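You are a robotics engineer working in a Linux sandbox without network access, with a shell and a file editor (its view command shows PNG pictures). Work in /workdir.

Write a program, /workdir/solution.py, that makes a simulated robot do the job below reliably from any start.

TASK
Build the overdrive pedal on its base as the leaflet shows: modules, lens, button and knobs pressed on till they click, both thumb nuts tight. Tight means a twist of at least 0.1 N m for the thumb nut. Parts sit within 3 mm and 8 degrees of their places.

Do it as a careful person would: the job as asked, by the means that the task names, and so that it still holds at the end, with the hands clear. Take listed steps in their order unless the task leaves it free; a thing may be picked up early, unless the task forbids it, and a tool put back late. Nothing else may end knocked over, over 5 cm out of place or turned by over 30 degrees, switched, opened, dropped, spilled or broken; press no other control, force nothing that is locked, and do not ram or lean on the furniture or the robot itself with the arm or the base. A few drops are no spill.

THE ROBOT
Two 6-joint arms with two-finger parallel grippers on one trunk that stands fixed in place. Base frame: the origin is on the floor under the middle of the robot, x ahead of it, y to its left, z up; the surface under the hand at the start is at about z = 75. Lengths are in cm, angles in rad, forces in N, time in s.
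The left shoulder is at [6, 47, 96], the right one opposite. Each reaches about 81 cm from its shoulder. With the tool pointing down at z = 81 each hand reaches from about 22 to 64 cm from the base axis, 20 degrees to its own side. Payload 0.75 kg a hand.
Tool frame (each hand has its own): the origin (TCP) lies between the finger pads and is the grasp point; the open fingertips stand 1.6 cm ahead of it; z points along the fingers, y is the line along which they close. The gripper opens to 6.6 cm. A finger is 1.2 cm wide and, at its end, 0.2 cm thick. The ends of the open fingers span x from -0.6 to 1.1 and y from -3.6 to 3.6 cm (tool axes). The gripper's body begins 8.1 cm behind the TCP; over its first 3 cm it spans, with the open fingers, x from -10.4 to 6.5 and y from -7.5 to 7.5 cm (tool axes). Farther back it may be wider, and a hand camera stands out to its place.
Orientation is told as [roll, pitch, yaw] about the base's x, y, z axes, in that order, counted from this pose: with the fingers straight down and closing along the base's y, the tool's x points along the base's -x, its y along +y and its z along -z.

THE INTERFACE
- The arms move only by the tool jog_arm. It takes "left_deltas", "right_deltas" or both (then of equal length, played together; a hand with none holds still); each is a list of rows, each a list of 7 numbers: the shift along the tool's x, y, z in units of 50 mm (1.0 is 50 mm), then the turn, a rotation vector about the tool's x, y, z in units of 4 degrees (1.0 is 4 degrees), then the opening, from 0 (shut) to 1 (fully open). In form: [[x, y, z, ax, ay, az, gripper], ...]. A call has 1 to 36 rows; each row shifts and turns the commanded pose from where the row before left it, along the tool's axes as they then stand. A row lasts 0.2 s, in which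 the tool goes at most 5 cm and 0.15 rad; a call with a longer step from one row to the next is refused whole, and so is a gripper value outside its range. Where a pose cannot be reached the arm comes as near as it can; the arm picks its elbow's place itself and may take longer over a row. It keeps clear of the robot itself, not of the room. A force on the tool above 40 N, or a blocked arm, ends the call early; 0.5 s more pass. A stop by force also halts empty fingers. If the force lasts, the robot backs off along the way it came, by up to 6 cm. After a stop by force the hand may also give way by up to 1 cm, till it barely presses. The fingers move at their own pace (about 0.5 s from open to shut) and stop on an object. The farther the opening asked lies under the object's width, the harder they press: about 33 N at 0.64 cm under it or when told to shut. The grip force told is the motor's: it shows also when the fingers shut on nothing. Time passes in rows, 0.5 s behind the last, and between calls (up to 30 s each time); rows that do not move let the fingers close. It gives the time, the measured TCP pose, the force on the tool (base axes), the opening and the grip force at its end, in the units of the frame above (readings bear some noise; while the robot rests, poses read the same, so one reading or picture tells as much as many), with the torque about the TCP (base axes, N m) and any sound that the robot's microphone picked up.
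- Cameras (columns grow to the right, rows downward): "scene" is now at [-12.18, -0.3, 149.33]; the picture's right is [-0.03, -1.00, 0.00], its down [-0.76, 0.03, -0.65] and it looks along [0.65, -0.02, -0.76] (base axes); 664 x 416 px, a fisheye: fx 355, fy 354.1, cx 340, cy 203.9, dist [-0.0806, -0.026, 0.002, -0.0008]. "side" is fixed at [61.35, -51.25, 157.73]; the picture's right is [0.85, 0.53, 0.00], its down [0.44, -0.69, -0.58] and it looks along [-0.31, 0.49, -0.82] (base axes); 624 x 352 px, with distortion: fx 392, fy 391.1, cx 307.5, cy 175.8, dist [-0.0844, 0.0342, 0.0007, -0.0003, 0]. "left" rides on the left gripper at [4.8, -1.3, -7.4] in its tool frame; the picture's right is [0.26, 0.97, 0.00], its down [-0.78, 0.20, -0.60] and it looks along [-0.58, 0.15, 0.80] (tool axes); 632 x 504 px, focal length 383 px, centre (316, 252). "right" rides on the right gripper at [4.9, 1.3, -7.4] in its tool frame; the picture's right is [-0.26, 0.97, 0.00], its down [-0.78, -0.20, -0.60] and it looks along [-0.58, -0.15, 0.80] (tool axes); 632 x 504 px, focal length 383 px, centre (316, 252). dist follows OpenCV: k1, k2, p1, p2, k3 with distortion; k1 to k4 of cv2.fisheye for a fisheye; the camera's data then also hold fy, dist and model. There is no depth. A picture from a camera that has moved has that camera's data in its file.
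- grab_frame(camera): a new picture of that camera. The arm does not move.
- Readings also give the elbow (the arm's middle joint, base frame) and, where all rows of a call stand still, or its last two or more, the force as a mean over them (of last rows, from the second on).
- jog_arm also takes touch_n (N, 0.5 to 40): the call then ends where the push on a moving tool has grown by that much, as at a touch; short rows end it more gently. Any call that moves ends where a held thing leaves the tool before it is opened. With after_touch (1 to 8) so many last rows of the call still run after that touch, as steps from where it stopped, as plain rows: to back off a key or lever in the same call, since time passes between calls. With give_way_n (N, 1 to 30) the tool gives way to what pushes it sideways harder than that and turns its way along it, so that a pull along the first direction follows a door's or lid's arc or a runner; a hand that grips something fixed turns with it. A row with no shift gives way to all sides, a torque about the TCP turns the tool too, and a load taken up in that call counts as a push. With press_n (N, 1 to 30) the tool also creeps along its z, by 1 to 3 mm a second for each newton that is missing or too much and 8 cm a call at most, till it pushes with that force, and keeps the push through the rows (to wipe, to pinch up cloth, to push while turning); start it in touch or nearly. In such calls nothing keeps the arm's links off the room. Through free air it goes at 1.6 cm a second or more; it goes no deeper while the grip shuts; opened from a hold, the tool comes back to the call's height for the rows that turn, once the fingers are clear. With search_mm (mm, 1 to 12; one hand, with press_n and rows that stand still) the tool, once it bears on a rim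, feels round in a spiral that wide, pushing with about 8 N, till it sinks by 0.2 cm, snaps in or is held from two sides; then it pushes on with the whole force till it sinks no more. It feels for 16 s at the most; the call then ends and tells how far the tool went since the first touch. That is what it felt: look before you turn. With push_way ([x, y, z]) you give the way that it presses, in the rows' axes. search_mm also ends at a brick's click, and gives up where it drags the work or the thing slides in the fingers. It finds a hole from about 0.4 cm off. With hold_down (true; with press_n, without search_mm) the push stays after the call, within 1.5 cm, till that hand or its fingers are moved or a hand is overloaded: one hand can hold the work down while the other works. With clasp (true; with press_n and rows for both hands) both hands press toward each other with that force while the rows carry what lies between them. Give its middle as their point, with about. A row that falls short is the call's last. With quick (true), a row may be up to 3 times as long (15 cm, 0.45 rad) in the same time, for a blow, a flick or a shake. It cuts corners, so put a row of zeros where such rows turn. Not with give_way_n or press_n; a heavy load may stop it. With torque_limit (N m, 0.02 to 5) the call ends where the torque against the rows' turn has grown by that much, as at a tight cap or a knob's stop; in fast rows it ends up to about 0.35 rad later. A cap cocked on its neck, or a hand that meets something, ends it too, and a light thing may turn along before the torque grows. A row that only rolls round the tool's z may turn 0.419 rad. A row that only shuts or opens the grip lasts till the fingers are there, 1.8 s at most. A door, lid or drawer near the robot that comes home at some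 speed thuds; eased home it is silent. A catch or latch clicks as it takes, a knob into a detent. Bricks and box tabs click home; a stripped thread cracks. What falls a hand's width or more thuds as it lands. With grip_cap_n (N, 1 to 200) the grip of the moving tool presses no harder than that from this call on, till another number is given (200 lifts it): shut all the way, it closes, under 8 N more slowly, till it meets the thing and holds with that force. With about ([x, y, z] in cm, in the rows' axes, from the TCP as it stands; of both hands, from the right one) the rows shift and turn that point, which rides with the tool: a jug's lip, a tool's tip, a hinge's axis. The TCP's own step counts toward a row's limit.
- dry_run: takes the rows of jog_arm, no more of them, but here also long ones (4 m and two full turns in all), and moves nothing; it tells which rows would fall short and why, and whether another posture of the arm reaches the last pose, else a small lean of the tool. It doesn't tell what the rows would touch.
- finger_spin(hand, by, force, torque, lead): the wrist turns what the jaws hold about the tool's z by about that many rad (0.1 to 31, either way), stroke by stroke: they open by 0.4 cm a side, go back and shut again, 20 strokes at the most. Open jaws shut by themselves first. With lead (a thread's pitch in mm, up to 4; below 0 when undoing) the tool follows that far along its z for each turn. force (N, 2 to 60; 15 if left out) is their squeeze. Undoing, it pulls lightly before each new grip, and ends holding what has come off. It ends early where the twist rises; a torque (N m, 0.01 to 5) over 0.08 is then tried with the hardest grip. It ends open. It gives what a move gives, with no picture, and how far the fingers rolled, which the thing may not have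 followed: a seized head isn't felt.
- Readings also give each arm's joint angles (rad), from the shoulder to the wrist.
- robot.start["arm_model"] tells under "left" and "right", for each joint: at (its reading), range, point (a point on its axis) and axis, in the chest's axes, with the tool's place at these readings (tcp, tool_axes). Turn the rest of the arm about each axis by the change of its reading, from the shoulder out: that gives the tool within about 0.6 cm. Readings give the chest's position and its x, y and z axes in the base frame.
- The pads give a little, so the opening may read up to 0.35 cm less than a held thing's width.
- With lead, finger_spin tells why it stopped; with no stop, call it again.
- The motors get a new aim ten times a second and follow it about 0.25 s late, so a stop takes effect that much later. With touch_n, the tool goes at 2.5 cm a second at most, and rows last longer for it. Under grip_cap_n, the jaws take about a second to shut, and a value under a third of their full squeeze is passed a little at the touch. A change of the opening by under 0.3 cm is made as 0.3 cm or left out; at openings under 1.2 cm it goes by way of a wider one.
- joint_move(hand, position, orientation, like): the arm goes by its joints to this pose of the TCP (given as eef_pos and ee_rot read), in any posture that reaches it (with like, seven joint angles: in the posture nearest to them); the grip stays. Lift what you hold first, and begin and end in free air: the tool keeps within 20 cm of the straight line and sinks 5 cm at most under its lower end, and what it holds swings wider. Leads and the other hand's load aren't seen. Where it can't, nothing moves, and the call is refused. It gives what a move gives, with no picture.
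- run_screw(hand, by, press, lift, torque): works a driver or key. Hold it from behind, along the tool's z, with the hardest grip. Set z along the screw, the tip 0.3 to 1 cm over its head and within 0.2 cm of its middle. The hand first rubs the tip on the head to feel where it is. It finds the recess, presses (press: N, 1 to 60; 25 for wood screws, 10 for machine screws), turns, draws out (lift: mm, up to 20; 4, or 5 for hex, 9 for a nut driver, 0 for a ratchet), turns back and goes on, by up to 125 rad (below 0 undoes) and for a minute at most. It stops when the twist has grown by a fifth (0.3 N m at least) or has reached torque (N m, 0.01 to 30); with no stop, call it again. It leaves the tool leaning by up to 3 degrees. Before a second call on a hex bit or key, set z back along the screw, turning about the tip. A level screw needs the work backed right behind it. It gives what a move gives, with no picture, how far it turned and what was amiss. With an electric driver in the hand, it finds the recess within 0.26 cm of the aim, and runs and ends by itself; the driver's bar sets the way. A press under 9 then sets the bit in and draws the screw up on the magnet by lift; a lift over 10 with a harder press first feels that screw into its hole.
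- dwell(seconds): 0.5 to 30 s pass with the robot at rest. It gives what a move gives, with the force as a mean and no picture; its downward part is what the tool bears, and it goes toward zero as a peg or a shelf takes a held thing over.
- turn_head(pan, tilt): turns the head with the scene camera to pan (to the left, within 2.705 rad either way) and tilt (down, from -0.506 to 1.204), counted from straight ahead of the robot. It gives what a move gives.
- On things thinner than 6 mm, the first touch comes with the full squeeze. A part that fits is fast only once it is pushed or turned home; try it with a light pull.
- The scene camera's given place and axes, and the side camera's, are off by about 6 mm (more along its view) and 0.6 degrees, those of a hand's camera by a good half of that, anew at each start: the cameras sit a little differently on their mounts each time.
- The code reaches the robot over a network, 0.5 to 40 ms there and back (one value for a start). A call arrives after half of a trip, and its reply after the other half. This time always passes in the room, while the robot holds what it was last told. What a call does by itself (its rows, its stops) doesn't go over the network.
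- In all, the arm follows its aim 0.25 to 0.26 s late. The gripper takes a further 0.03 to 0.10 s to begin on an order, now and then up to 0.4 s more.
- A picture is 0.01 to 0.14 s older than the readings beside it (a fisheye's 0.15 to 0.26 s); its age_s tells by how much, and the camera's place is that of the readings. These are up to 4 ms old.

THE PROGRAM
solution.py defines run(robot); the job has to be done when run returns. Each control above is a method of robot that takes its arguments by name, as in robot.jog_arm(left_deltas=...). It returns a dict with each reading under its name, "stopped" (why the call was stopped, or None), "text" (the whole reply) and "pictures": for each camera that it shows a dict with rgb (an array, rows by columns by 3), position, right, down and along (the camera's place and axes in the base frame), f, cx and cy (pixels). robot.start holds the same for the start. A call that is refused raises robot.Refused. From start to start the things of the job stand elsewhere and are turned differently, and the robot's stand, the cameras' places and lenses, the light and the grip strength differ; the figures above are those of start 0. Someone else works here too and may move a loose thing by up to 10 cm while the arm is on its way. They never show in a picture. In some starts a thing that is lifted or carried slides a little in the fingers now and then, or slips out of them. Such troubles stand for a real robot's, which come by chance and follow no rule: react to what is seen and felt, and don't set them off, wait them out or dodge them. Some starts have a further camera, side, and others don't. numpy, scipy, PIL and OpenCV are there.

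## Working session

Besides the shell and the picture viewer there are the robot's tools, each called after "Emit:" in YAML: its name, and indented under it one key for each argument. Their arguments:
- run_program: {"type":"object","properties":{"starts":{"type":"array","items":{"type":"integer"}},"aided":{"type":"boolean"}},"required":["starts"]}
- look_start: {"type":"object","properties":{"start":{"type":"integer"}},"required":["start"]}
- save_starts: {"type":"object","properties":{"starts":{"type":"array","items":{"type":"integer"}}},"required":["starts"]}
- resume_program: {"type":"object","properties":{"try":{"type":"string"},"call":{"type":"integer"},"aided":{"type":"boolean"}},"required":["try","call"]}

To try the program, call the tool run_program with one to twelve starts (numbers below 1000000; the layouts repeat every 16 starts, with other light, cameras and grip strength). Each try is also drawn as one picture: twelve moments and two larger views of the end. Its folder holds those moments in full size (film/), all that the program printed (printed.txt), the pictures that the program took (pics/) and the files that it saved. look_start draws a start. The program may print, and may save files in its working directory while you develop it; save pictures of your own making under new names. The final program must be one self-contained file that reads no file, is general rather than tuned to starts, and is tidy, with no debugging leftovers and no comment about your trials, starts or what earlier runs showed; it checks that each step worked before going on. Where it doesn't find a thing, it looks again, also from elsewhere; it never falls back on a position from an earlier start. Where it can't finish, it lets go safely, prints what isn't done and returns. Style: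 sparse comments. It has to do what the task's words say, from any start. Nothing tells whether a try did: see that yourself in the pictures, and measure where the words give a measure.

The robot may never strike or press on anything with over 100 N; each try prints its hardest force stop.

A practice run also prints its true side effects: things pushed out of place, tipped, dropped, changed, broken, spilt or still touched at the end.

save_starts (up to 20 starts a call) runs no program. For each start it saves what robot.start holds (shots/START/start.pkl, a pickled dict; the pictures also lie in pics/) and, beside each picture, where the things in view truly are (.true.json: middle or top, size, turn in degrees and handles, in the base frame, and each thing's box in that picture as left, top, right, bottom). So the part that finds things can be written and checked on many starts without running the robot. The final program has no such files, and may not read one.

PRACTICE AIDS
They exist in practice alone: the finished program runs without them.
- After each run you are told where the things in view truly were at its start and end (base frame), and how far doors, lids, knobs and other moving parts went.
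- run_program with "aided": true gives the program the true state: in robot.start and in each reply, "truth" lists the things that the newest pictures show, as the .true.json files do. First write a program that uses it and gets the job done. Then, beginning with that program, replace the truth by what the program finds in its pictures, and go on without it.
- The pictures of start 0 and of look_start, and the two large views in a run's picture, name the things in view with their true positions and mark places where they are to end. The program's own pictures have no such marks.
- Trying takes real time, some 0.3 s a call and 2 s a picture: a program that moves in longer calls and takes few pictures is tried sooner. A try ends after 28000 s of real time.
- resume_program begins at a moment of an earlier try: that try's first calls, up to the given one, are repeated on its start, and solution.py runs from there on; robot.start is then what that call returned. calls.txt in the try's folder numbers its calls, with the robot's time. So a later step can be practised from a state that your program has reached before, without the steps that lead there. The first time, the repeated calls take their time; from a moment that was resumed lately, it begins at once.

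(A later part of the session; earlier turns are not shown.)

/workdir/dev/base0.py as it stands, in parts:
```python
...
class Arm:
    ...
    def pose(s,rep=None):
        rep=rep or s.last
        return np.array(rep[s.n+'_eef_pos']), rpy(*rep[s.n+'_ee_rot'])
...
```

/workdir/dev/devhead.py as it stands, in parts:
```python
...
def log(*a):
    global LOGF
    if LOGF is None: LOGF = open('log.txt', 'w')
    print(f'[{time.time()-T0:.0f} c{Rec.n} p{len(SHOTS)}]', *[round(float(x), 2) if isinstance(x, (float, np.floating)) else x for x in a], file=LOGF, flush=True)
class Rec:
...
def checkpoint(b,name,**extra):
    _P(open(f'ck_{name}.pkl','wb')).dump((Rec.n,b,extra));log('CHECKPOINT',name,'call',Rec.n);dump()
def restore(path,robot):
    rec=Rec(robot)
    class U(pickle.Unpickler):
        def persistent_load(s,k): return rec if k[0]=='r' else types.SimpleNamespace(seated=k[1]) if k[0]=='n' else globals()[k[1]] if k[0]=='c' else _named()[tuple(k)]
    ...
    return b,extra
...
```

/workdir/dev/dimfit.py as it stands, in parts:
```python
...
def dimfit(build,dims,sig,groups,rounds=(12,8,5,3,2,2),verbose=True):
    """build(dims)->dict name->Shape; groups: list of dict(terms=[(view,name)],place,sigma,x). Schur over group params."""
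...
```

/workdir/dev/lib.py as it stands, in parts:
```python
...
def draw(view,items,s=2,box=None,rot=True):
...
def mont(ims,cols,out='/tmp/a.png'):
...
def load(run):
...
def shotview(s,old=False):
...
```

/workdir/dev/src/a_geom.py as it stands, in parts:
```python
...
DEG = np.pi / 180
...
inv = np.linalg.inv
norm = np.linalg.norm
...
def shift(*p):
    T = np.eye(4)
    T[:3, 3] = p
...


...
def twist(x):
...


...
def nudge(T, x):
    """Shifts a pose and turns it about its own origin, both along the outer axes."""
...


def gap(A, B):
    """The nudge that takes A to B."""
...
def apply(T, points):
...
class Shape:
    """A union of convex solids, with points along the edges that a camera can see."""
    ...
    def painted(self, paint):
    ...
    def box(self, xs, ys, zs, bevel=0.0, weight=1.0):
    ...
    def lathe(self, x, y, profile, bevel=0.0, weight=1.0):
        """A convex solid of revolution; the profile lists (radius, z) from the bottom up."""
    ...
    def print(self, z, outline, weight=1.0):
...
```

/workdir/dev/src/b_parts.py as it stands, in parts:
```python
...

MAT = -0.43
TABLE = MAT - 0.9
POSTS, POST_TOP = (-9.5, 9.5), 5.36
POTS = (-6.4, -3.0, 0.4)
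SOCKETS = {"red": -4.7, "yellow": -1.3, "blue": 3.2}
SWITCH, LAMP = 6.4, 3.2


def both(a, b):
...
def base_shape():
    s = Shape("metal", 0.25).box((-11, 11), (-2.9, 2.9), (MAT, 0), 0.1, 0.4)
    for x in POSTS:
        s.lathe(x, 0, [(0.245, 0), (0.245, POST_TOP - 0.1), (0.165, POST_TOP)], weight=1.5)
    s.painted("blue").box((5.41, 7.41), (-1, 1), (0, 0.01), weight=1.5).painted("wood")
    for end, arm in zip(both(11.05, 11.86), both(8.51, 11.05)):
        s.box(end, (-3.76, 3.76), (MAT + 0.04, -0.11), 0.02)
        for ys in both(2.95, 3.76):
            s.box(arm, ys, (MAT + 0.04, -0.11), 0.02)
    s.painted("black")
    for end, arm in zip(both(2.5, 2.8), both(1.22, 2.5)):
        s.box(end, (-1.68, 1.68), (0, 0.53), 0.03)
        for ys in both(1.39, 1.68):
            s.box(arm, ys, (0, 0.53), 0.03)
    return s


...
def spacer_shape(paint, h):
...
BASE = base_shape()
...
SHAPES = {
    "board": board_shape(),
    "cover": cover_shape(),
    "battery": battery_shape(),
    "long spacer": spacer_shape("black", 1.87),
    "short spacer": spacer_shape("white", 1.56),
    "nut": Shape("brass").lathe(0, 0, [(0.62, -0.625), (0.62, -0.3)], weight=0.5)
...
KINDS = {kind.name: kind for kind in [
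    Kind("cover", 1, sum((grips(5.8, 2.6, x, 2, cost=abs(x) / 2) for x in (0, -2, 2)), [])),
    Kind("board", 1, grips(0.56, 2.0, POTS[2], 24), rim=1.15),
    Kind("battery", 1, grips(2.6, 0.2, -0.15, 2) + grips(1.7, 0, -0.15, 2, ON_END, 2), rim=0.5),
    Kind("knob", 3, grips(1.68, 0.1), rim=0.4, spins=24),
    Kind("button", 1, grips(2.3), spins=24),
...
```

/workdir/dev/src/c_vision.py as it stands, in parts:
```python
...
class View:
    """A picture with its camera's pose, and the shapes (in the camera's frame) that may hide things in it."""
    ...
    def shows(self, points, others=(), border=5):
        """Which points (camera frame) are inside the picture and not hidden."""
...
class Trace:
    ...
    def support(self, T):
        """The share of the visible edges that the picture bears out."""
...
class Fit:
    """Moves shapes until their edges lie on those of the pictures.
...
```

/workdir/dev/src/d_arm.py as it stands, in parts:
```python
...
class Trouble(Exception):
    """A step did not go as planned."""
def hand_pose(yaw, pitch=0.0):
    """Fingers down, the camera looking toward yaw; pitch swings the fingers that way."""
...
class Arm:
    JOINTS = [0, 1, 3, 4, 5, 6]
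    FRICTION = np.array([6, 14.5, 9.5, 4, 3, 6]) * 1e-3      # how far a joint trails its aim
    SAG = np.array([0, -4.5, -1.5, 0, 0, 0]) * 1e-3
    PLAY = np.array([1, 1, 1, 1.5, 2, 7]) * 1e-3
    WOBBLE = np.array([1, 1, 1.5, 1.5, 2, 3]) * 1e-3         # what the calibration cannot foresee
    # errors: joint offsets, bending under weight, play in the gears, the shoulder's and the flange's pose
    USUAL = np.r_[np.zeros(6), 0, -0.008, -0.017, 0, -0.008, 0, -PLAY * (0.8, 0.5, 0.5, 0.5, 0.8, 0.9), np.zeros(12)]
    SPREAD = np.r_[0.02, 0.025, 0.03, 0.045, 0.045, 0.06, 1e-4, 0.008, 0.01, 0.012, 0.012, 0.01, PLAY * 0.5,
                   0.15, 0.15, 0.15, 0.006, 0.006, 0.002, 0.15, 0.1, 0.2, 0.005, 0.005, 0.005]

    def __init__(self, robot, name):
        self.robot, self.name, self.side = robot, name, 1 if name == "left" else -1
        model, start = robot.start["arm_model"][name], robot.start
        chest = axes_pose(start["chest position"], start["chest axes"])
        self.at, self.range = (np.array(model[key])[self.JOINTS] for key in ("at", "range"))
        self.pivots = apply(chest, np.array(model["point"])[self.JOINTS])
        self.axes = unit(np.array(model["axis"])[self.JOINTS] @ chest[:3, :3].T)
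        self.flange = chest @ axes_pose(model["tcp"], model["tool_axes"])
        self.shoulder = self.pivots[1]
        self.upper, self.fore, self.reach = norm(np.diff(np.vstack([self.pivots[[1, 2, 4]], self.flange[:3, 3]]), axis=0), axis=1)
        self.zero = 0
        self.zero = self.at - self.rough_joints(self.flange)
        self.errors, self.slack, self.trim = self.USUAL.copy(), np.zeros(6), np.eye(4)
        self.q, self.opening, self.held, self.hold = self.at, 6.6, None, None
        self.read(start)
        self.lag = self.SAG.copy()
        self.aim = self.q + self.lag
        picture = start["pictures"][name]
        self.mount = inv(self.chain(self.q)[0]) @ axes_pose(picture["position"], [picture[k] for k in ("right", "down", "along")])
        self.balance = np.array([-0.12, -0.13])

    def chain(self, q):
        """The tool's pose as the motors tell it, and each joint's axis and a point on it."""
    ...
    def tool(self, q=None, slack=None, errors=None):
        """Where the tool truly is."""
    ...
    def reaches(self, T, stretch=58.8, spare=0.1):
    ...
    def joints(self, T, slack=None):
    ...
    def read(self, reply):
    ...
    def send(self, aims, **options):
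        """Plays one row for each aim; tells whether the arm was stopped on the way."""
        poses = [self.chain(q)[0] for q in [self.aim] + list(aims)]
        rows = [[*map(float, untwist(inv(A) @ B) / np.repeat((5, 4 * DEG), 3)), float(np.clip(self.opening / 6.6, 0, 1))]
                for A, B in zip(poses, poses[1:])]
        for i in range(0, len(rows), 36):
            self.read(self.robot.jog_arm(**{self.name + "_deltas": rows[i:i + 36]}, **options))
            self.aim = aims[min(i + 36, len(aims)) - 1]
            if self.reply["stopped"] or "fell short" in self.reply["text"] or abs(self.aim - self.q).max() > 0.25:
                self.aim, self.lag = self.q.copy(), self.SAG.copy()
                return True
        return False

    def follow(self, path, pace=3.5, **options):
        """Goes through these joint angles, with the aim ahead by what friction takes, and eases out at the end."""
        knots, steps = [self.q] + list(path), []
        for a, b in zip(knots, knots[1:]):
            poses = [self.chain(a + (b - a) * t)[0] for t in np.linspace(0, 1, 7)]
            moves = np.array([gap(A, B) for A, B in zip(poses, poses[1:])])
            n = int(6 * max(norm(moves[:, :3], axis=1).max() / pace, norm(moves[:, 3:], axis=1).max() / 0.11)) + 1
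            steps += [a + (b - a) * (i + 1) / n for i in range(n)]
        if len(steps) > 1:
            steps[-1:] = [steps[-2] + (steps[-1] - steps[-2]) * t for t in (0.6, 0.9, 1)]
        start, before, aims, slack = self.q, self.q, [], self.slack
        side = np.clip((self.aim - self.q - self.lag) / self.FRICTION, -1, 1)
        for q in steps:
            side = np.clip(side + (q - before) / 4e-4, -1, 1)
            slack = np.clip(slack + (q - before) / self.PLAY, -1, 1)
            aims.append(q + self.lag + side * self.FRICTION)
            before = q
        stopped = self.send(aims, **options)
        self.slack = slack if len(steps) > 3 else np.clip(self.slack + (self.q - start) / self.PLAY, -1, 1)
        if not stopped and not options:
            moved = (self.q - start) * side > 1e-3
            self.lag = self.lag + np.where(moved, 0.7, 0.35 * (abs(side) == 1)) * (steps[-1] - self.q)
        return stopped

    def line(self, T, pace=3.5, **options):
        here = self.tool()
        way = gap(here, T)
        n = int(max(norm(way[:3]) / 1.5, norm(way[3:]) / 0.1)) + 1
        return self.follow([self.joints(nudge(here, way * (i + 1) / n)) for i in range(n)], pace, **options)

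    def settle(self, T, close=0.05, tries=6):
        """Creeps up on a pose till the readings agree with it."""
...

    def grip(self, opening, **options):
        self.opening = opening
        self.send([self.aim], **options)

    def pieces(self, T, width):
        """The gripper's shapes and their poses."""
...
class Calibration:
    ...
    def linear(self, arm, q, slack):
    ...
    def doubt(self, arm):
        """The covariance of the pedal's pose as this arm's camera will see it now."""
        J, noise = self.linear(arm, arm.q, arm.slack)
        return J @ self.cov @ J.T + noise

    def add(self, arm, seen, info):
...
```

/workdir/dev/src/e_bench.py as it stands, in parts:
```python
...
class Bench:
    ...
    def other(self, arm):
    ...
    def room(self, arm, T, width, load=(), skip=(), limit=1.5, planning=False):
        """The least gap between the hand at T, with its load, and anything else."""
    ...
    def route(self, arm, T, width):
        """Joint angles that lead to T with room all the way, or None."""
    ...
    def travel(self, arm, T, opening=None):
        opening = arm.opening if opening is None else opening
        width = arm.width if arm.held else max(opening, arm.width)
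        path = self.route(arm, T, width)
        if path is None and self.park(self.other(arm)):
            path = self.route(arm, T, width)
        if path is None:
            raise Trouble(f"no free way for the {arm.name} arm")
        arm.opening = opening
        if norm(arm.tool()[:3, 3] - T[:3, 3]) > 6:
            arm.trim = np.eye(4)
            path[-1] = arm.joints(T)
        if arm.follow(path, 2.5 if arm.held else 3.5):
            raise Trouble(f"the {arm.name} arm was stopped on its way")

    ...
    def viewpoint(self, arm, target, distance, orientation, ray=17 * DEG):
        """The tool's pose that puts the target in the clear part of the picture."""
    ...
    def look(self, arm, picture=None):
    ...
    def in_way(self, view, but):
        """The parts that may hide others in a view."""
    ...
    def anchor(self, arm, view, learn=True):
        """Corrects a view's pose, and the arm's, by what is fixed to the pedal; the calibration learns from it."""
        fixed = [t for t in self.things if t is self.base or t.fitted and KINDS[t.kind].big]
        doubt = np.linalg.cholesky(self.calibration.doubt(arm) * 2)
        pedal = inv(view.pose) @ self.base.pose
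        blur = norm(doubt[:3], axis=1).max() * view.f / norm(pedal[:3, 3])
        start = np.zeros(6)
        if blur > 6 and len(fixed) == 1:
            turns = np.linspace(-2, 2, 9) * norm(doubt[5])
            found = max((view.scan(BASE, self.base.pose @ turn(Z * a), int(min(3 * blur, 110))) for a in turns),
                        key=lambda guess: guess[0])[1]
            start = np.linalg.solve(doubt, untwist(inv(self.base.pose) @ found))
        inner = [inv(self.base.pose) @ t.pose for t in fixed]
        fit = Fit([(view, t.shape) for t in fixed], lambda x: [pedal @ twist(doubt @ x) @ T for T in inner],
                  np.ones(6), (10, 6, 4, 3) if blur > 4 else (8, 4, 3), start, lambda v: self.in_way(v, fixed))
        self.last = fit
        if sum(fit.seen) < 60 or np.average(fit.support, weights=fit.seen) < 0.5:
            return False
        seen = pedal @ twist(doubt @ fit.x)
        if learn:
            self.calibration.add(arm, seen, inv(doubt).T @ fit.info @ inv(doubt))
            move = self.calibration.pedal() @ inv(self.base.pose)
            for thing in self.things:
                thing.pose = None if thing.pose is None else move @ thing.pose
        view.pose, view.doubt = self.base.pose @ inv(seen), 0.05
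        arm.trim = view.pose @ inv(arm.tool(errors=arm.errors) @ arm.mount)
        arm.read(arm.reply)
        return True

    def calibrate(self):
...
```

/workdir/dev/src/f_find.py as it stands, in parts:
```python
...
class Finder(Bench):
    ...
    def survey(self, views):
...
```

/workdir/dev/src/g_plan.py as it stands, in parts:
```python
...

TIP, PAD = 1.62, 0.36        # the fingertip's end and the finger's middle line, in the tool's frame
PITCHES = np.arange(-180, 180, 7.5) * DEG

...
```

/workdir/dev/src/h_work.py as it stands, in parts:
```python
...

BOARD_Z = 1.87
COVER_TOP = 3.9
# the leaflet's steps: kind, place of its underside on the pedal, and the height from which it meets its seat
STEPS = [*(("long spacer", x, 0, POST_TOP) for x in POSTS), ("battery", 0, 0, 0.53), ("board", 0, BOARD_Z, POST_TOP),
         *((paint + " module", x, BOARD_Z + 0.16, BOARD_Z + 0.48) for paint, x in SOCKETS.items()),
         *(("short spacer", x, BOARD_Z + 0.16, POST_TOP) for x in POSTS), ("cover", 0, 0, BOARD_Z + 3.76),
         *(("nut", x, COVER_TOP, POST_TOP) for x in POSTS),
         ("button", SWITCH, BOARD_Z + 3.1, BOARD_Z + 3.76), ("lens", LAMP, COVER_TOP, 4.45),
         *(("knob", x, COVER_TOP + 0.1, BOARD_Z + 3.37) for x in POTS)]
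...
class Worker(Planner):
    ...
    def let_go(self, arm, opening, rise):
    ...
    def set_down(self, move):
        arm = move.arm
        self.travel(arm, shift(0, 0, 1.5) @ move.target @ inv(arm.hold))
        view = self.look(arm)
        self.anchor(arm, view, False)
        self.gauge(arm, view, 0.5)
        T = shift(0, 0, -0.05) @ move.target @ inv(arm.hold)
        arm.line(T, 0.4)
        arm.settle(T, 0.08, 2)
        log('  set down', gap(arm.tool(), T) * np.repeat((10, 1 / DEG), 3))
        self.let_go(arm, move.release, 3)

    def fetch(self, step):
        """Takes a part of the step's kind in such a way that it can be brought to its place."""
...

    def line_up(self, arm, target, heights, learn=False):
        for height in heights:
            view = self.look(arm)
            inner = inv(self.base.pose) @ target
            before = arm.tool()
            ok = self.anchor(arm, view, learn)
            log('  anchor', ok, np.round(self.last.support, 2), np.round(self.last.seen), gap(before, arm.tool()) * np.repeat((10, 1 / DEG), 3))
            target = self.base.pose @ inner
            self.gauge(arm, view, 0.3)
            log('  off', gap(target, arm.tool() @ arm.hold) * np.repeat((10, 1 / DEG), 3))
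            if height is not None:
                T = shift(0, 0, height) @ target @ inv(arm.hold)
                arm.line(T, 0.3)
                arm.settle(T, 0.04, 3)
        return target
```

View /tmp/a.png

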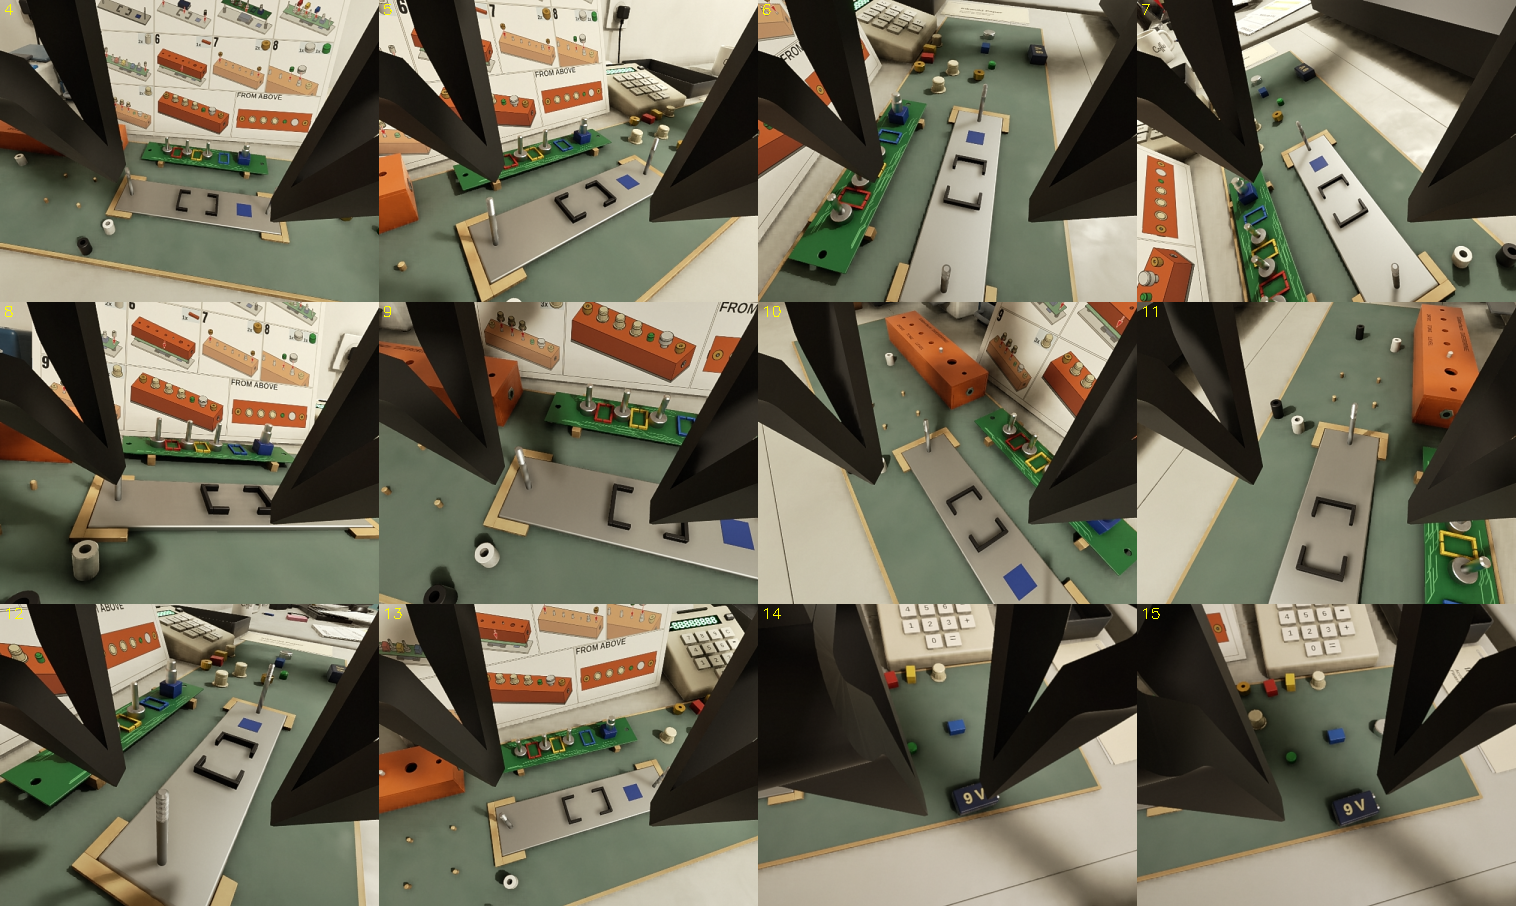

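```bash
cd /workdir; cat > dev/fit_base.py <<'EOF'
from dimfit import *
def build(d):
    s = Shape("metal", 0.25).box((-d['L'], d['L']), (-d['W'], d['W']), (-d['T'], d['z0']), d['bv'], 0.6)
    for x in POSTS:
        s.lathe(x, 0, [(d['pr'], d['z0']), (d['pr'], d['ph'] - d['pc']), (d['pt'], d['ph'])], weight=1.5)
    s.painted("blue").box((d['b0'], d['b1']), (-d['bw'], d['bw']), (0, 0.01), weight=1.5).painted("wood")
    for end, arm in zip(both(d['w0'], d['w1']), both(d['w4'], d['w0'])):
        s.box(end, (-d['w3'], d['w3']), (d['wb'], d['wh']), d['wv'])
        for ys in both(d['w2'], d['w3']):
            s.box(arm, ys, (d['wb'], d['wh']), d['wv'])
    s.painted("black")
    for end, arm in zip(both(d['h0'], d['h1']), both(d['h4'], d['h0'])):
        s.box(end, (-d['h3'], d['h3']), (d['hb'], d['hh']), d['hv'])
        for ys in both(d['h2'], d['h3']):
            s.box(arm, ys, (d['hb'], d['hh']), d['hv'])
    return dict(base=s)
dims=dict(L=11,W=2.9,T=.48,z0=0,bv=.1,pr=.25,ph=5.33,pc=.18,pt=.15,b0=5.4,b1=7.4,bw=1,w0=11.05,w1=11.85,w2=2.95,w3=3.75,w4=8.5,wb=-.46,wh=-.1,wv=.03,h0=2.5,h1=2.8,h2=1.4,h3=1.7,h4=1.2,hb=0,hh=.5,hv=.04,zoom=1.)
groups=[]
for run,idx in (('013_start0',list(range(4,14))+list(range(17,28))),('016_start0',(6,7,9,11,16,20)),('017_start0',(0,4,9)),('012_start2',list(range(4,14))+list(range(17,28))),('012_start1',list(range(4,14))+list(range(17,28)))):
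    S=load(run)
    for i in idx:
        s=S[i];v=shotview(s,old=run<'013');n=S[min(i+1,len(S)-1)]
        v.screens+=[(SHAPES[k],inv(s['mount'])@h,0.05) for a,k,h in s['held']]
        T=inv(v.pose)@(S[-1] if run<'014' else s)['things'][0][1]
        g=dict(terms=[(v,'base')],place=lambda x,T=T:[T@twist(x)],sigma=[.3]*3+[.02]*3,i=i,run=run)
        F=Fit([(v,BASE)],g['place'],g['sigma'],(8,4,3));g['x']=F.x
        if F.support[0]>.6 and F.seen[0]>100: groups.append(g);g['s0']=F.support[0]
print(len(groups),np.mean([g['s0'] for g in groups]))
sig={k:.06 for k in dims};sig['zoom']=.003
for k in('bv','wv','hv'): sig[k]=.03
dims=dimfit(build,dims,sig,groups,(4,3,3,2,2,2))
S=build(dims);gs=[g for g in groups if (g['run'],g['i']) in(('013_start0',8),('013_start0',12),('016_start0',16),('016_start0',9))]
mont([draw(g['terms'][0][0],[(S[n],T) for (v,n),T in zip(g['terms'],g['fit'].poses)],2,(0,0,500,330)) for g in gs],2)
EOF
cd dev; python fit_base.py
```

```text
56 0.7811553806724678
4 support 0.775 step 0.045
3 support 0.818 step 0.03
3 support 0.83 step 0.032
2 support 0.835 step 0.021
2 support 0.837 step 0.079
2 support 0.817 step 0.045
L=10.984 W=2.875 T=0.542 z0=-0.032 bv=0.101 pr=0.249 ph=5.197 pc=0.121 pt=0.148 b0=5.401 b1=7.402 bw=1.000 w0=11.063 w1=11.857 w2=2.967 w3=3.756 w4=8.503 wb=-0.505 wh=-0.119 wv=0.032 h0=2.494 h1=2.803 h2=1.376 h3=1.681 h4=1.206 hb=-0.004 hh=0.545 hv=0.071 zoom=0.999
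```

View /tmp/a.png

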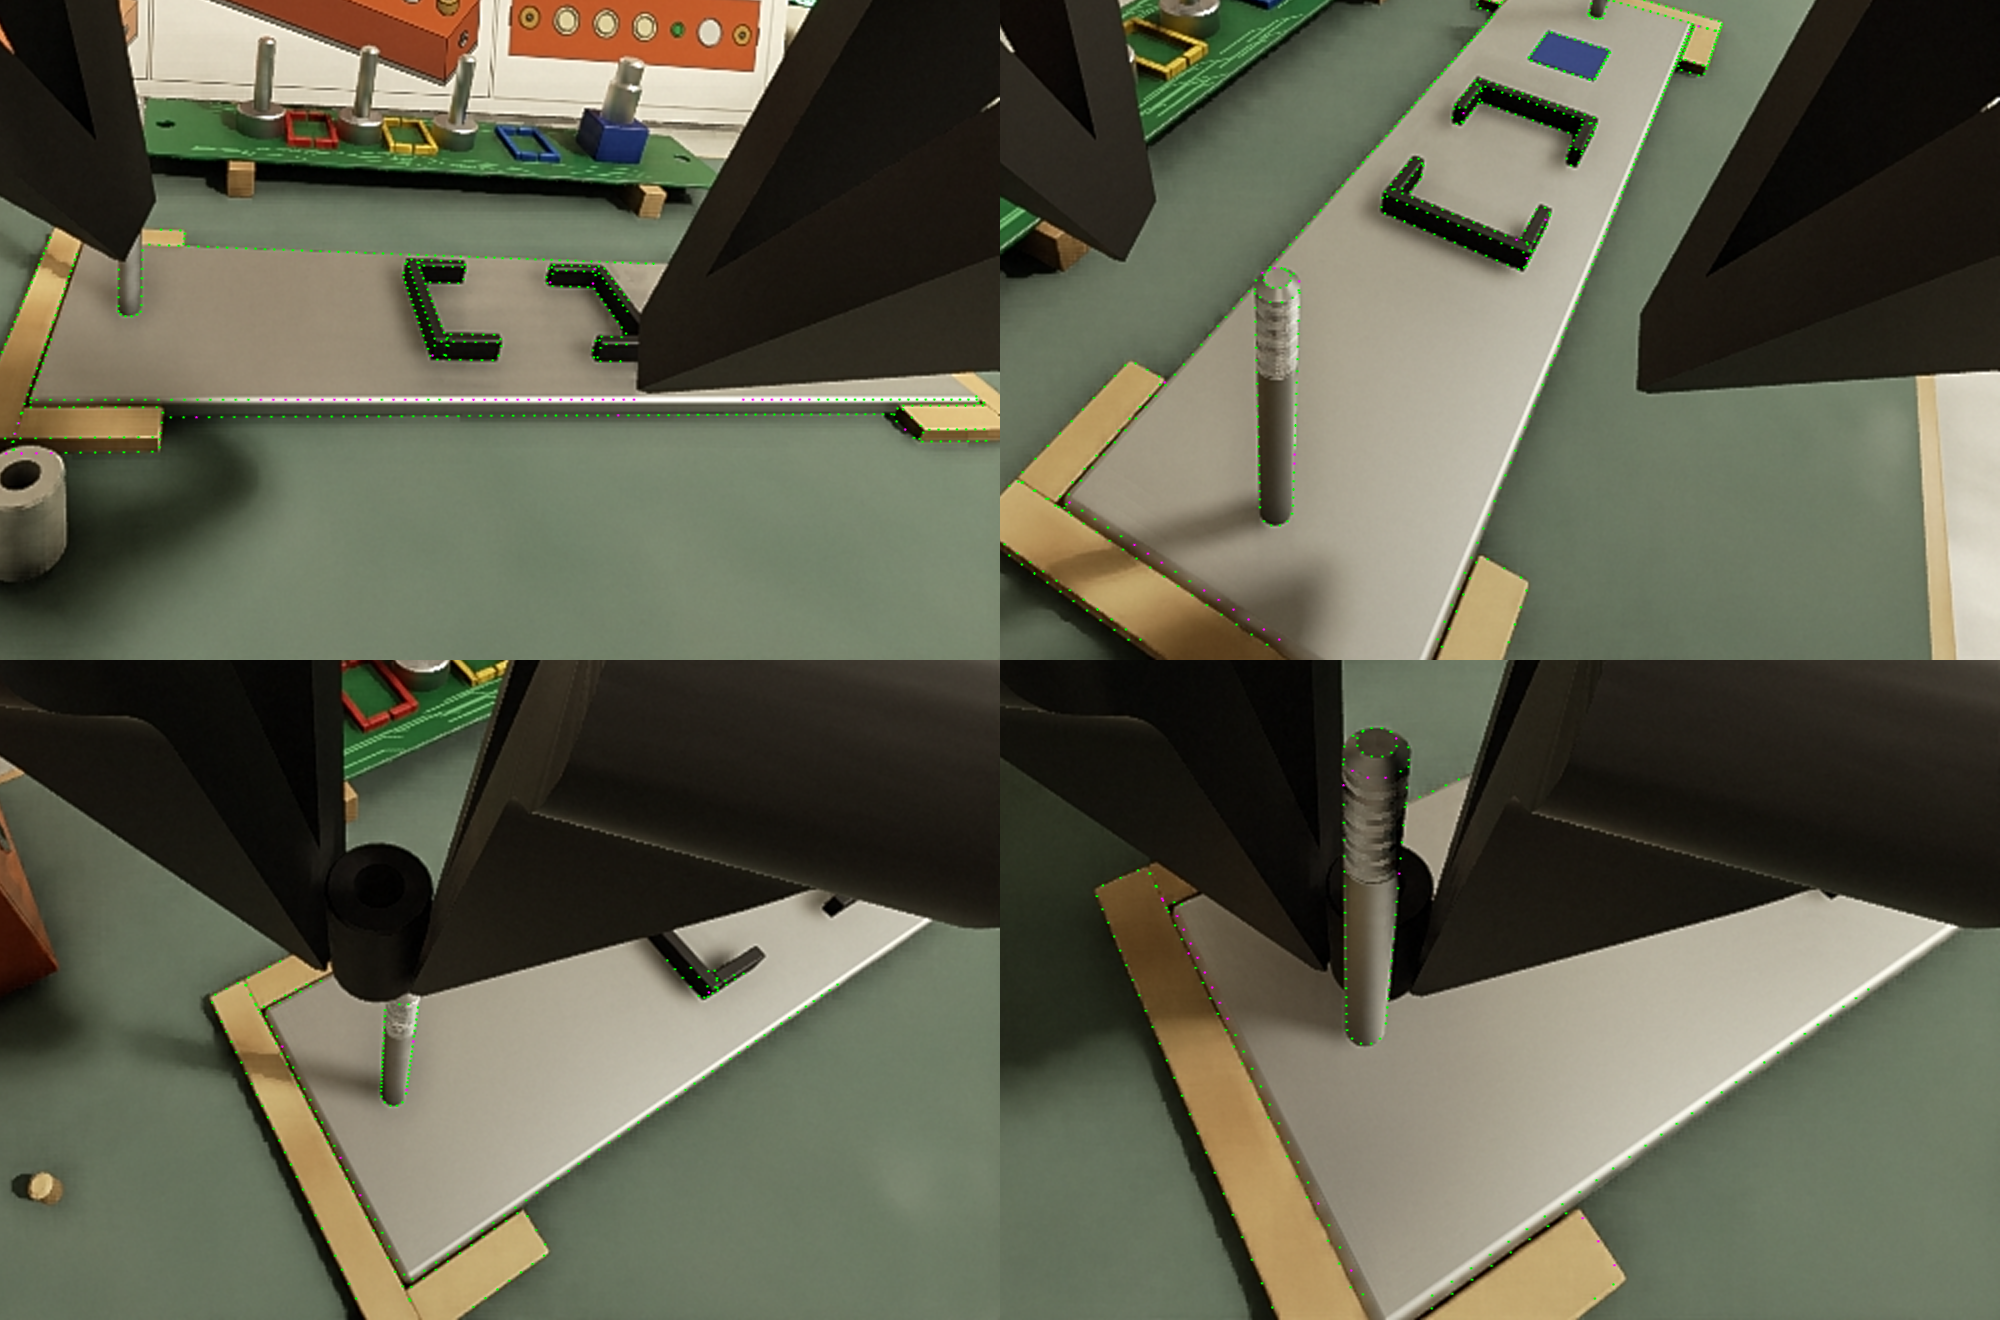

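```bash
cd /workdir; python - <<'EOF'
import re
def sub(f,a,b):
    s=open(f).read(); assert s.count(a)==1,(f,a,s.count(a)); open(f,'w').write(s.replace(a,b))
f='dev/src/b_parts.py'
sub(f,'MAT = -0.43','MAT = -0.5')
sub(f,'(-9.5, 9.5), 5.36','(-9.5, 9.5), 5.2')
sub(f,'.box((-11, 11), (-2.9, 2.9), (MAT, 0), 0.1, 0.4)','.box((-10.99, 10.99), (-2.88, 2.88), (MAT - 0.03, -0.02), 0.1, 0.4)')
sub(f,'[(0.245, 0), (0.245, POST_TOP - 0.1), (0.165, POST_TOP)]','[(0.25, 0), (0.25, POST_TOP - 0.14), (0.15, POST_TOP)]')
sub(f,'.box((5.41, 7.41), (-1, 1)','.box((5.4, 7.4), (-1, 1)')
sub(f,'''    for end, arm in zip(both(11.05, 11.86), both(8.51, 11.05)):
        s.box(end, (-3.76, 3.76), (MAT + 0.04, -0.11), 0.02)
        for ys in both(2.95, 3.76):
            s.box(arm, ys, (MAT + 0.04, -0.11), 0.02)''','''    for end, arm in zip(both(11.06, 11.855), both(8.5, 11.06)):
        s.box(end, (-3.755, 3.755), (MAT, -0.115), 0.03)
        for ys in both(2.96, 3.755):
            s.box(arm, ys, (MAT, -0.115), 0.03)''')
sub(f,'''both(1.22, 2.5)):
        s.box(end, (-1.68, 1.68), (0, 0.53), 0.03)
        for ys in both(1.39, 1.68):
            s.box(arm, ys, (0, 0.53), 0.03)''','''both(1.21, 2.5)):
        s.box(end, (-1.68, 1.68), (0, 0.54), 0.06)
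        for ys in both(1.38, 1.68):
            s.box(arm, ys, (0, 0.54), 0.06)''')
sub(f,'spacer_shape("black", 1.87)','spacer_shape("black", 1.9)')
sub(f,'spacer_shape("white", 1.56)','spacer_shape("white", 1.58)')
f='dev/src/d_arm.py'
sub(f,'''    FRICTION = np.array([6, 14.5, 9.5, 4, 3, 6]) * 1e-3      # how far a joint trails its aim
    SAG = np.array([0, -4.5, -1.5, 0, 0, 0]) * 1e-3
''','''    FRICTION = np.array([4.7, 11, 8, 2.5, 2.5, 4]) * 1e-3    # how far a joint trails its aim
    SAG = np.array([0, -6, -3, 0, 0, 0]) * 1e-3
    STIFFNESS = np.array([44, 182, 220, 28, 80, 10]) * 100   # N cm per rad
''')
sub(f,'''        self.lag = self.SAG.copy()
        self.aim = self.q + self.lag''','''        self.lag, self.friction = self.SAG.copy(), self.FRICTION.copy()
        self.aim, self.anchored = self.q + self.lag, False''')
sub(f,'''                self.aim, self.lag = self.q.copy(), self.SAG.copy()
                return True''','''                self.aim = self.q.copy()
                return True''')
s=open(f).read()
a=s.index('    def follow(');b=s.index('    def line(')
s=s[:a]+'''    def follow(self, path, pace=3.5, free=True, **options):
        """Goes through these joint angles, with the aim ahead by what friction takes, and eases out at the end."""
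        knots, steps = [self.q] + list(path), []
        for a, b in zip(knots, knots[1:]):
            poses = [self.chain(a + (b - a) * t)[0] for t in np.linspace(0, 1, 7)]
            moves = np.array([gap(A, B) for A, B in zip(poses, poses[1:])])
            n = int(6 * max(norm(moves[:, :3], axis=1).max() / pace, norm(moves[:, 3:], axis=1).max() / 0.11)) + 1
            steps += [a + (b - a) * (i + 1) / n for i in range(n)]
        last = ([self.q] + steps)[-2]
        steps[-1:] = [last + (steps[-1] - last) * t for t in (0.55, 0.85, 1, 1)]
        start, before, aims, slack = self.q, self.q, [], self.slack
        side = np.clip((self.aim - self.q - self.lag) / self.friction, -1, 1) * (abs(steps[-1] - start) > 5e-4)
        for q in steps:
            side = np.clip(side + (q - before) / 5e-4, -1, 1)
            slack = np.clip(slack + (q - before) / self.PLAY, -1, 1)
            aims.append(q + self.lag + side * self.friction)
            before = q
        stopped = self.send(aims, **options)
        self.slack = slack if len(path) > 1 or abs(self.q - start).max() > 0.1 else np.clip(self.slack + (self.q - start) / self.PLAY, -1, 1)
        if free and not stopped:
            short = np.clip(steps[-1] - self.q, -0.008, 0.008) * (abs(side) == 1)
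            self.lag = np.clip(self.lag + 0.4 * short, self.SAG - 0.02, self.SAG + 0.02)
            self.friction = np.clip(self.friction + 0.15 * short * side, 0.5 * self.FRICTION, 1.6 * self.FRICTION)
        return stopped

'''+s[b:]
s=s.replace('''    def grip(self, opening, **options):
        self.opening = opening
        self.send([self.aim], **options)
''','''    def relax(self):
        """Takes the strain off the joints, so that they stay where they are."""
        self.send([self.q + self.lag])

    def grip(self, opening, **options):
        self.opening = opening
        self.send([self.q + self.lag] * 2, **options)

    def push(self, forces, **options):
        """Presses straight down where the tool is, with one force for each row."""
        T, axes, pivots = self.chain(self.q)
        levers = -np.cross(axes, apply(T, np.array([PAD, 0, TIP])) - pivots)[:, 2]
        return self.send([self.q + self.lag + levers * force / self.STIFFNESS for force in forces], **options)
''')
open(f,'w').write(s)
sub('dev/src/g_plan.py','''TIP, PAD = 1.62, 0.36        # the fingertip's end and the finger's middle line, in the tool's frame
''','')
sub('dev/src/b_parts.py','''SWITCH, LAMP = 6.4, 3.2
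''','''SWITCH, LAMP = 6.4, 3.2
TIP, PAD = 1.62, 0.36        # the fingertip's end and the finger's middle line, in the tool's frame
''')
f='dev/src/e_bench.py'
sub(f,'''            arm.trim = np.eye(4)
''','''            arm.trim, arm.anchored = np.eye(4), False
''')
f='dev/src/d_arm.py'
sub(f,'''        J, noise = self.linear(arm, arm.q, arm.slack)
        return J @ self.cov @ J.T + noise
''','''        J, noise = self.linear(arm, arm.q, arm.slack)
        return noise / 4 if arm.anchored else (J @ self.cov @ J.T + noise) * 2
''')
f='dev/src/e_bench.py'
sub(f,'np.linalg.cholesky(self.calibration.doubt(arm) * 2)','np.linalg.cholesky(self.calibration.doubt(arm))')
sub(f,'''        arm.trim = view.pose @ inv(arm.tool(errors=arm.errors) @ arm.mount)
        arm.read(arm.reply)
        return True
''','''        self.trim(arm, view.pose)
        return True

    def trim(self, arm, camera):
        arm.trim, arm.anchored = camera @ inv(arm.tool(errors=arm.errors) @ arm.mount), True
        arm.read(arm.reply)

    def fixed(self):
        return [t for t in self.things if t is self.base or t.fitted and KINDS[t.kind].big]
''')
sub(f,'''        fixed = [t for t in self.things if t is self.base or t.fitted and KINDS[t.kind].big]
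        doubt''','''        fixed = self.fixed()
        doubt''')
sub(f,'''                view = self.look(arm)
                before = view.pose
''','''                view, arm.anchored = self.look(arm), False
                before = view.pose
''')
f='dev/src/h_work.py'
s=open(f).read()
s=s.replace('BOARD_Z = 1.87','BOARD_Z = 1.9').replace('("battery", 0, 0, 0.53)','("battery", 0, 0, 0.54)')
s=s[:s.index('    def line_up(')].rstrip()+'\n'
open(f,'w').write(s)
EOF
cat > dev/src/i_build.py <<'EOF'


# ---------------------------------------------------------------- putting parts in their places

# where to try next, in cm from the measured place, when a part does not go in
TRIALS = [np.zeros(3)] * 2 + [r * np.array([np.cos(a), np.sin(a), 0])
                              for r, n, first in ((0.08, 4, 0), (0.15, 6, 0.5)) for a in first + np.arange(n) * 2 * np.pi / n]


class Builder(Worker):
    def watch(self, arm, target):
        """Brings the free hand's camera to where it sees the held part and its place from the side."""
        watcher, thing, ranks = self.other(arm), arm.held, []
        centre = (thing.centre + apply(target, thing.shape.middle)) / 2
        seated = arm.joints(target @ inv(arm.hold))
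        for yaw, pitch, distance in itertools.product(np.arange(-40, 141, 15) * DEG, (20 * DEG, 35 * DEG), (17, 21, 26)):
            T = self.viewpoint(watcher, centre, distance, hand_pose(-watcher.side * yaw, pitch), 25 * DEG)
            if watcher.reaches(T, 57.5):
                eye = T @ watcher.mount
                screens = [(shape, inv(eye) @ P, 0.2) for shape, P in watcher.pieces(T, 6.6)[1:] + arm.pieces(arm.tool(), arm.width)]
                view = View(np.zeros((504, 632, 3)), 383, np.array([316, 252]), eye, screens, None)
                shares = [view.shows(apply(inv(eye) @ t.pose, t.shape.points[::5])).mean() for t in (thing, self.base)]
                ranks.append((np.prod(shares) * (1 + pitch) / distance, T))
        for _, T in sorted(ranks, key=lambda rank: -rank[0]):
            here, rooms = arm.q, []
            for arm.q in (seated, here):
                rooms.append(self.room(watcher, T, 6.6, limit=2))
            if min(rooms) >= 1.5 and (path := self.route(watcher, T, 6.6)):
                watcher.opening, watcher.trim, watcher.anchored = 6.6, np.eye(4), False
                if not watcher.follow(path):
                    log('  watcher at', T[:3, 3], np.arctan2(-T[1, 0], -T[0, 0]) / DEG, -np.arcsin(T[2, 0]) / DEG, _)
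                    return watcher
        return None

    def locate(self, arm, watcher=None):
        """Measures where the held part is on the pedal, from one or both hands' pictures."""
        thing, fixed = arm.held, self.fixed()
        arms = [arm, watcher] if watcher else [arm]
        views = [self.look(a) for a in arms]
        doubts = [np.linalg.cholesky(self.calibration.doubt(a)) for a in arms]
        slack = np.array([0.04, 0.015, 0.03, 0.003, 0.008, 0.003]) * (1 if arm.anchored else 3)

        def cameras(x):
            return [self.base.pose @ inv(twist(doubt @ y)) @ inv(self.base.pose) @ view.pose
                    for view, doubt, y in zip(views, doubts, x[6:].reshape(-1, 6))]

        def place(x):
            eyes = cameras(x)
            held = eyes[0] @ inv(arm.mount) @ nudge(arm.hold, x[:6] * slack)
            return [inv(eye) @ pose for eye in eyes for pose in [held] + [t.pose for t in fixed]]

        fit = Fit([(view, t.shape) for view in views for t in [thing] + fixed], place, np.ones(6 + 6 * len(arms)),
                  (8, 4, 3) if arm.anchored else (10, 6, 4, 3), hiding=lambda view: self.in_way(view, fixed + [thing]))
        before = thing.pose
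        arm.hold = nudge(arm.hold, fit.x[:6] * slack)
        for a, view, eye in zip(arms, views, cameras(fit.x)):
            self.trim(a, eye)
            view.pose = eye
        log('  locate', np.round(fit.support, 2), np.round(fit.seen), 'moved', gap(before, thing.pose)[:3] * 10, 'hold', fit.x[:6] * slack * np.repeat((10, 1 / DEG), 3))

    def thread(self, arm, target, entry, depth, watcher=None):
        """Lowers the held part till it is depth below the height at which it meets its seat."""
        thing = arm.held
        spots = np.array([(x, 0, 0) for x in POSTS]) * (thing.shape.radius / 12 if not KINDS[thing.kind].round else 0)
        for trial in TRIALS:
            above = shift(*trial + Z * (entry + 0.15)) @ target
            for _ in range(4):
                off = apply(thing.pose, spots) - apply(above, spots)
                if norm(off[:, :2], axis=1).max() < 0.06 and -0.1 < off[:, 2].min() and off[:, 2].max() < 0.15:
                    break
                if off[:, 2].min() < -0.1:
                    arm.line(shift(0, 0, -off[:, 2].min()) @ arm.tool(), 0.3, free=False)
                arm.settle(above @ inv(arm.hold), 0.04, 3)
                self.locate(arm, watcher)
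                log('   above', gap(above, thing.pose) * np.repeat((10, 1 / DEG), 3), where(thing), arm.lag * 1e3, arm.friction * 1e3)
            arm.line(shift(0, 0, entry - depth + target[2, 3] - thing.pose[2, 3]) @ arm.tool(), 0.12, free=False)
            self.locate(arm, watcher)
            heights = (apply(thing.pose, spots) - apply(target, spots))[:, 2]
            log('   PECK', trial[:2] * 10, gap(shift(0, 0, entry) @ target, thing.pose) * np.repeat((10, 1 / DEG), 3), where(thing), arm.force)
            if heights.max() < entry - depth / 2:
                return
        raise Trouble(f"the {thing.kind} did not go in")

    def lower(self, arm, target, height):
        """Lets the held part down along its guides, to a height over its place or till it sticks."""
        while (left := arm.held.pose[2, 3] - target[2, 3] - height) > 0.1:
            step = min(left, 0.7)
            arm.line(shift(0, 0, height + left - step) @ target @ inv(arm.hold), 0.25, free=False)
            log('   lower', gap(target, arm.held.pose) * np.repeat((10, 1 / DEG), 3), arm.force)
            if arm.held.pose[2, 3] - target[2, 3] - height > left - step + min(0.3, step / 2):
                break

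    def mount(self, step, move):
        arm, target, entry = move.arm, move.target, step[3] - step[2]
        thing = arm.held
        self.travel(arm, shift(0, 0, entry + 1.2) @ target @ inv(arm.hold))
        watcher = self.watch(arm, target) if KINDS[thing.kind].big else None
        for height in (0.5, None):
            self.locate(arm, watcher)
            log('   near', gap(shift(0, 0, entry) @ target, thing.pose) * np.repeat((10, 1 / DEG), 3), where(thing))
            if height:
                arm.line(shift(0, 0, entry + height) @ target @ inv(arm.hold), 0.3)
        self.thread(arm, target, entry, min(0.4, entry), watcher)
        self.lower(arm, target, 0.05)
        self.locate(arm, watcher)
        log('   down', gap(target, thing.pose) * np.repeat((10, 1 / DEG), 3), where(thing), arm.force)
        self.let_go(arm, move.release, entry + 1.2 - (thing.pose[2, 3] - target[2, 3]))
        thing.pose, thing.fitted = target, True
        self.look(arm)
        log('   DONE', thing.kind, where(thing))
EOF
cat >> dev/devhead.py <<'EOF'
NAMES = dict(battery='battery', board='board', cover='cover', nut='nut', lens='lens', button='button', knob='knob')
def where(thing):
    n = 'module' if 'module' in thing.kind else thing.kind
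    c = [t for t in Rec.truth or [] if n in t['name'] and 'centre' in t]
    if not c: return None
    t = min(c, key=lambda t: norm(np.array(t['centre']) - thing.centre))
    return ('T', t['centre'], t.get('yaw'), t.get('tilt'))
EOF
cat > dev/x1.py <<'EOF'
@guarded
def run(robot):
    if 'RESUME' in globals():
        b, e = restore(RESUME, robot); first = e.get('done', 0)
    else:
        b = Builder(Rec(robot)); b.survey(b.calibrate()); first = 0; checkpoint(b, '0')
    for i in range(first, LAST):
        b.mount(STEPS[i], b.fetch(STEPS[i]))
        checkpoint(b, str(i + 1), done=i + 1)
EOF
cat > dev/go.sh <<'EOF'
#!/bin/bash
# go.sh LAST [run ck] [tail]
cd /workdir; echo "LAST=$1" > /tmp/cfg.py
if [ -n "$2" ]; then d=$(ls -d runs/$2* | tail -1); echo "RESUME='/workdir/$d/ck_$3.pkl'" >> /tmp/cfg.py; grep "CHECKPOINT $3 " $d/log.txt; echo $d; fi
dev/mk.sh /tmp/cfg.py ${4:-dev/x1.py}
EOF
chmod +x dev/go.sh; dev/go.sh 4
```

```text
1797 solution.py
```

Emit:
run_program:
  starts: [0]
  aided: true

```text
start 0: the program ran to its end; ended at 308 s after 203 calls; force stops 0; side effects: pedal battery is still touched; picture: runs/021_start0/film.png
truly, at the start (base frame, cm): block battery middle [35.0, -25.1, 76.7], turned -85.0 degrees; long spacer middle [34.1, 17.0, 76.8], turned 104.0 degrees; long spacer middle [40.4, 36.5, 76.8], turned 125.0 degrees; pedal circuit board middle [52.0, 5.0, 78.8], turned -90.0 degrees; short spacer middle [37.0, 15.4, 76.7], turned -59.0 degrees; short spacer middle [46.1, 34.3, 76.7], turned -54.0 degrees; pedal cover middle [51.8, 30.5, 78.2], turned -90.0 degrees; tone module middle [53.4, -18.2, 76.5], turned 93.0 degrees; tone module middle [53.8, -21.0, 76.6], turned -96.0 degrees; tone module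 middle [44.3, -25.2, 76.5], turned 1.0 degrees; thumb nut middle [44.2, -15.0, 76.5], turned -47.0 degrees; thumb nut middle [53.7, -14.7, 76.5], turned 18.0 degrees; lamp lens middle [42.5, -19.2, 76.4], turned -23.0 degrees; foot button middle [44.3, -31.6, 76.5], turned 173.0 degrees; pedal knob middle [49.5, -10.4, 76.8], turned 159.0 degrees; pedal knob middle [48.5, -15.8, 76.8], turned 88.0 degrees
truly, at the end (base frame, cm): block battery middle [47.0, -8.9, 79.2], turned -91.0 degrees; long spacer middle [42.6, 14.5, 77.3], turned 104.0 degrees; long spacer middle [42.6, -4.4, 77.3], turned 66.0 degrees; pedal circuit board middle [52.0, 5.0, 78.8], turned -90.0 degrees; short spacer middle [37.0, 15.4, 76.7], turned -59.0 degrees; short spacer middle [46.1, 34.3, 76.7], turned -54.0 degrees; pedal cover middle [51.8, 30.5, 78.2], turned -90.0 degrees; tone module middle [53.4, -18.2, 76.5], turned 92.0 degrees; tone module middle [53.8, -21.0, 76.6], turned -96.0 degrees; tone module middle [44.3, -25.2, 76.5], turned 1.0 degrees; thumb nut middle [44.2, -15.0, 76.5], turned -47.0 degrees; thumb nut middle [53.7, -14.7, 76.5], turned 18.0 degrees; lamp lens middle [42.5, -19.2, 76.4], turned -23.0 degrees; foot button middle [44.3, -31.6, 76.5], turned 173.0 degrees; pedal knob middle [49.5, -10.4, 76.8], turned 159.0 degrees; pedal knob middle [48.5, -15.8, 76.8], turned 88.0 degrees
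EPS[i]))
    ~~~~~~~^^^^^^^^^^^^^^^^^^^^^^^^^^^^^
  File "solution.py", line 1698, in mount
    self.travel(arm, shift(0, 0, entry + 1.2) @ target @ inv(arm.hold))
    ~~~~~~~~~~~^^^^^^^^^^^^^^^^^^^^^^^^^^^^^^^^^^^^^^^^^^^^^^^^^^^^^^^^
  File "solution.py", line 1015, in travel
    raise Trouble(f"the {arm.name} arm was stopped on its way")
<run_path>.Trouble: the right arm was stopped on its way

356 s
```

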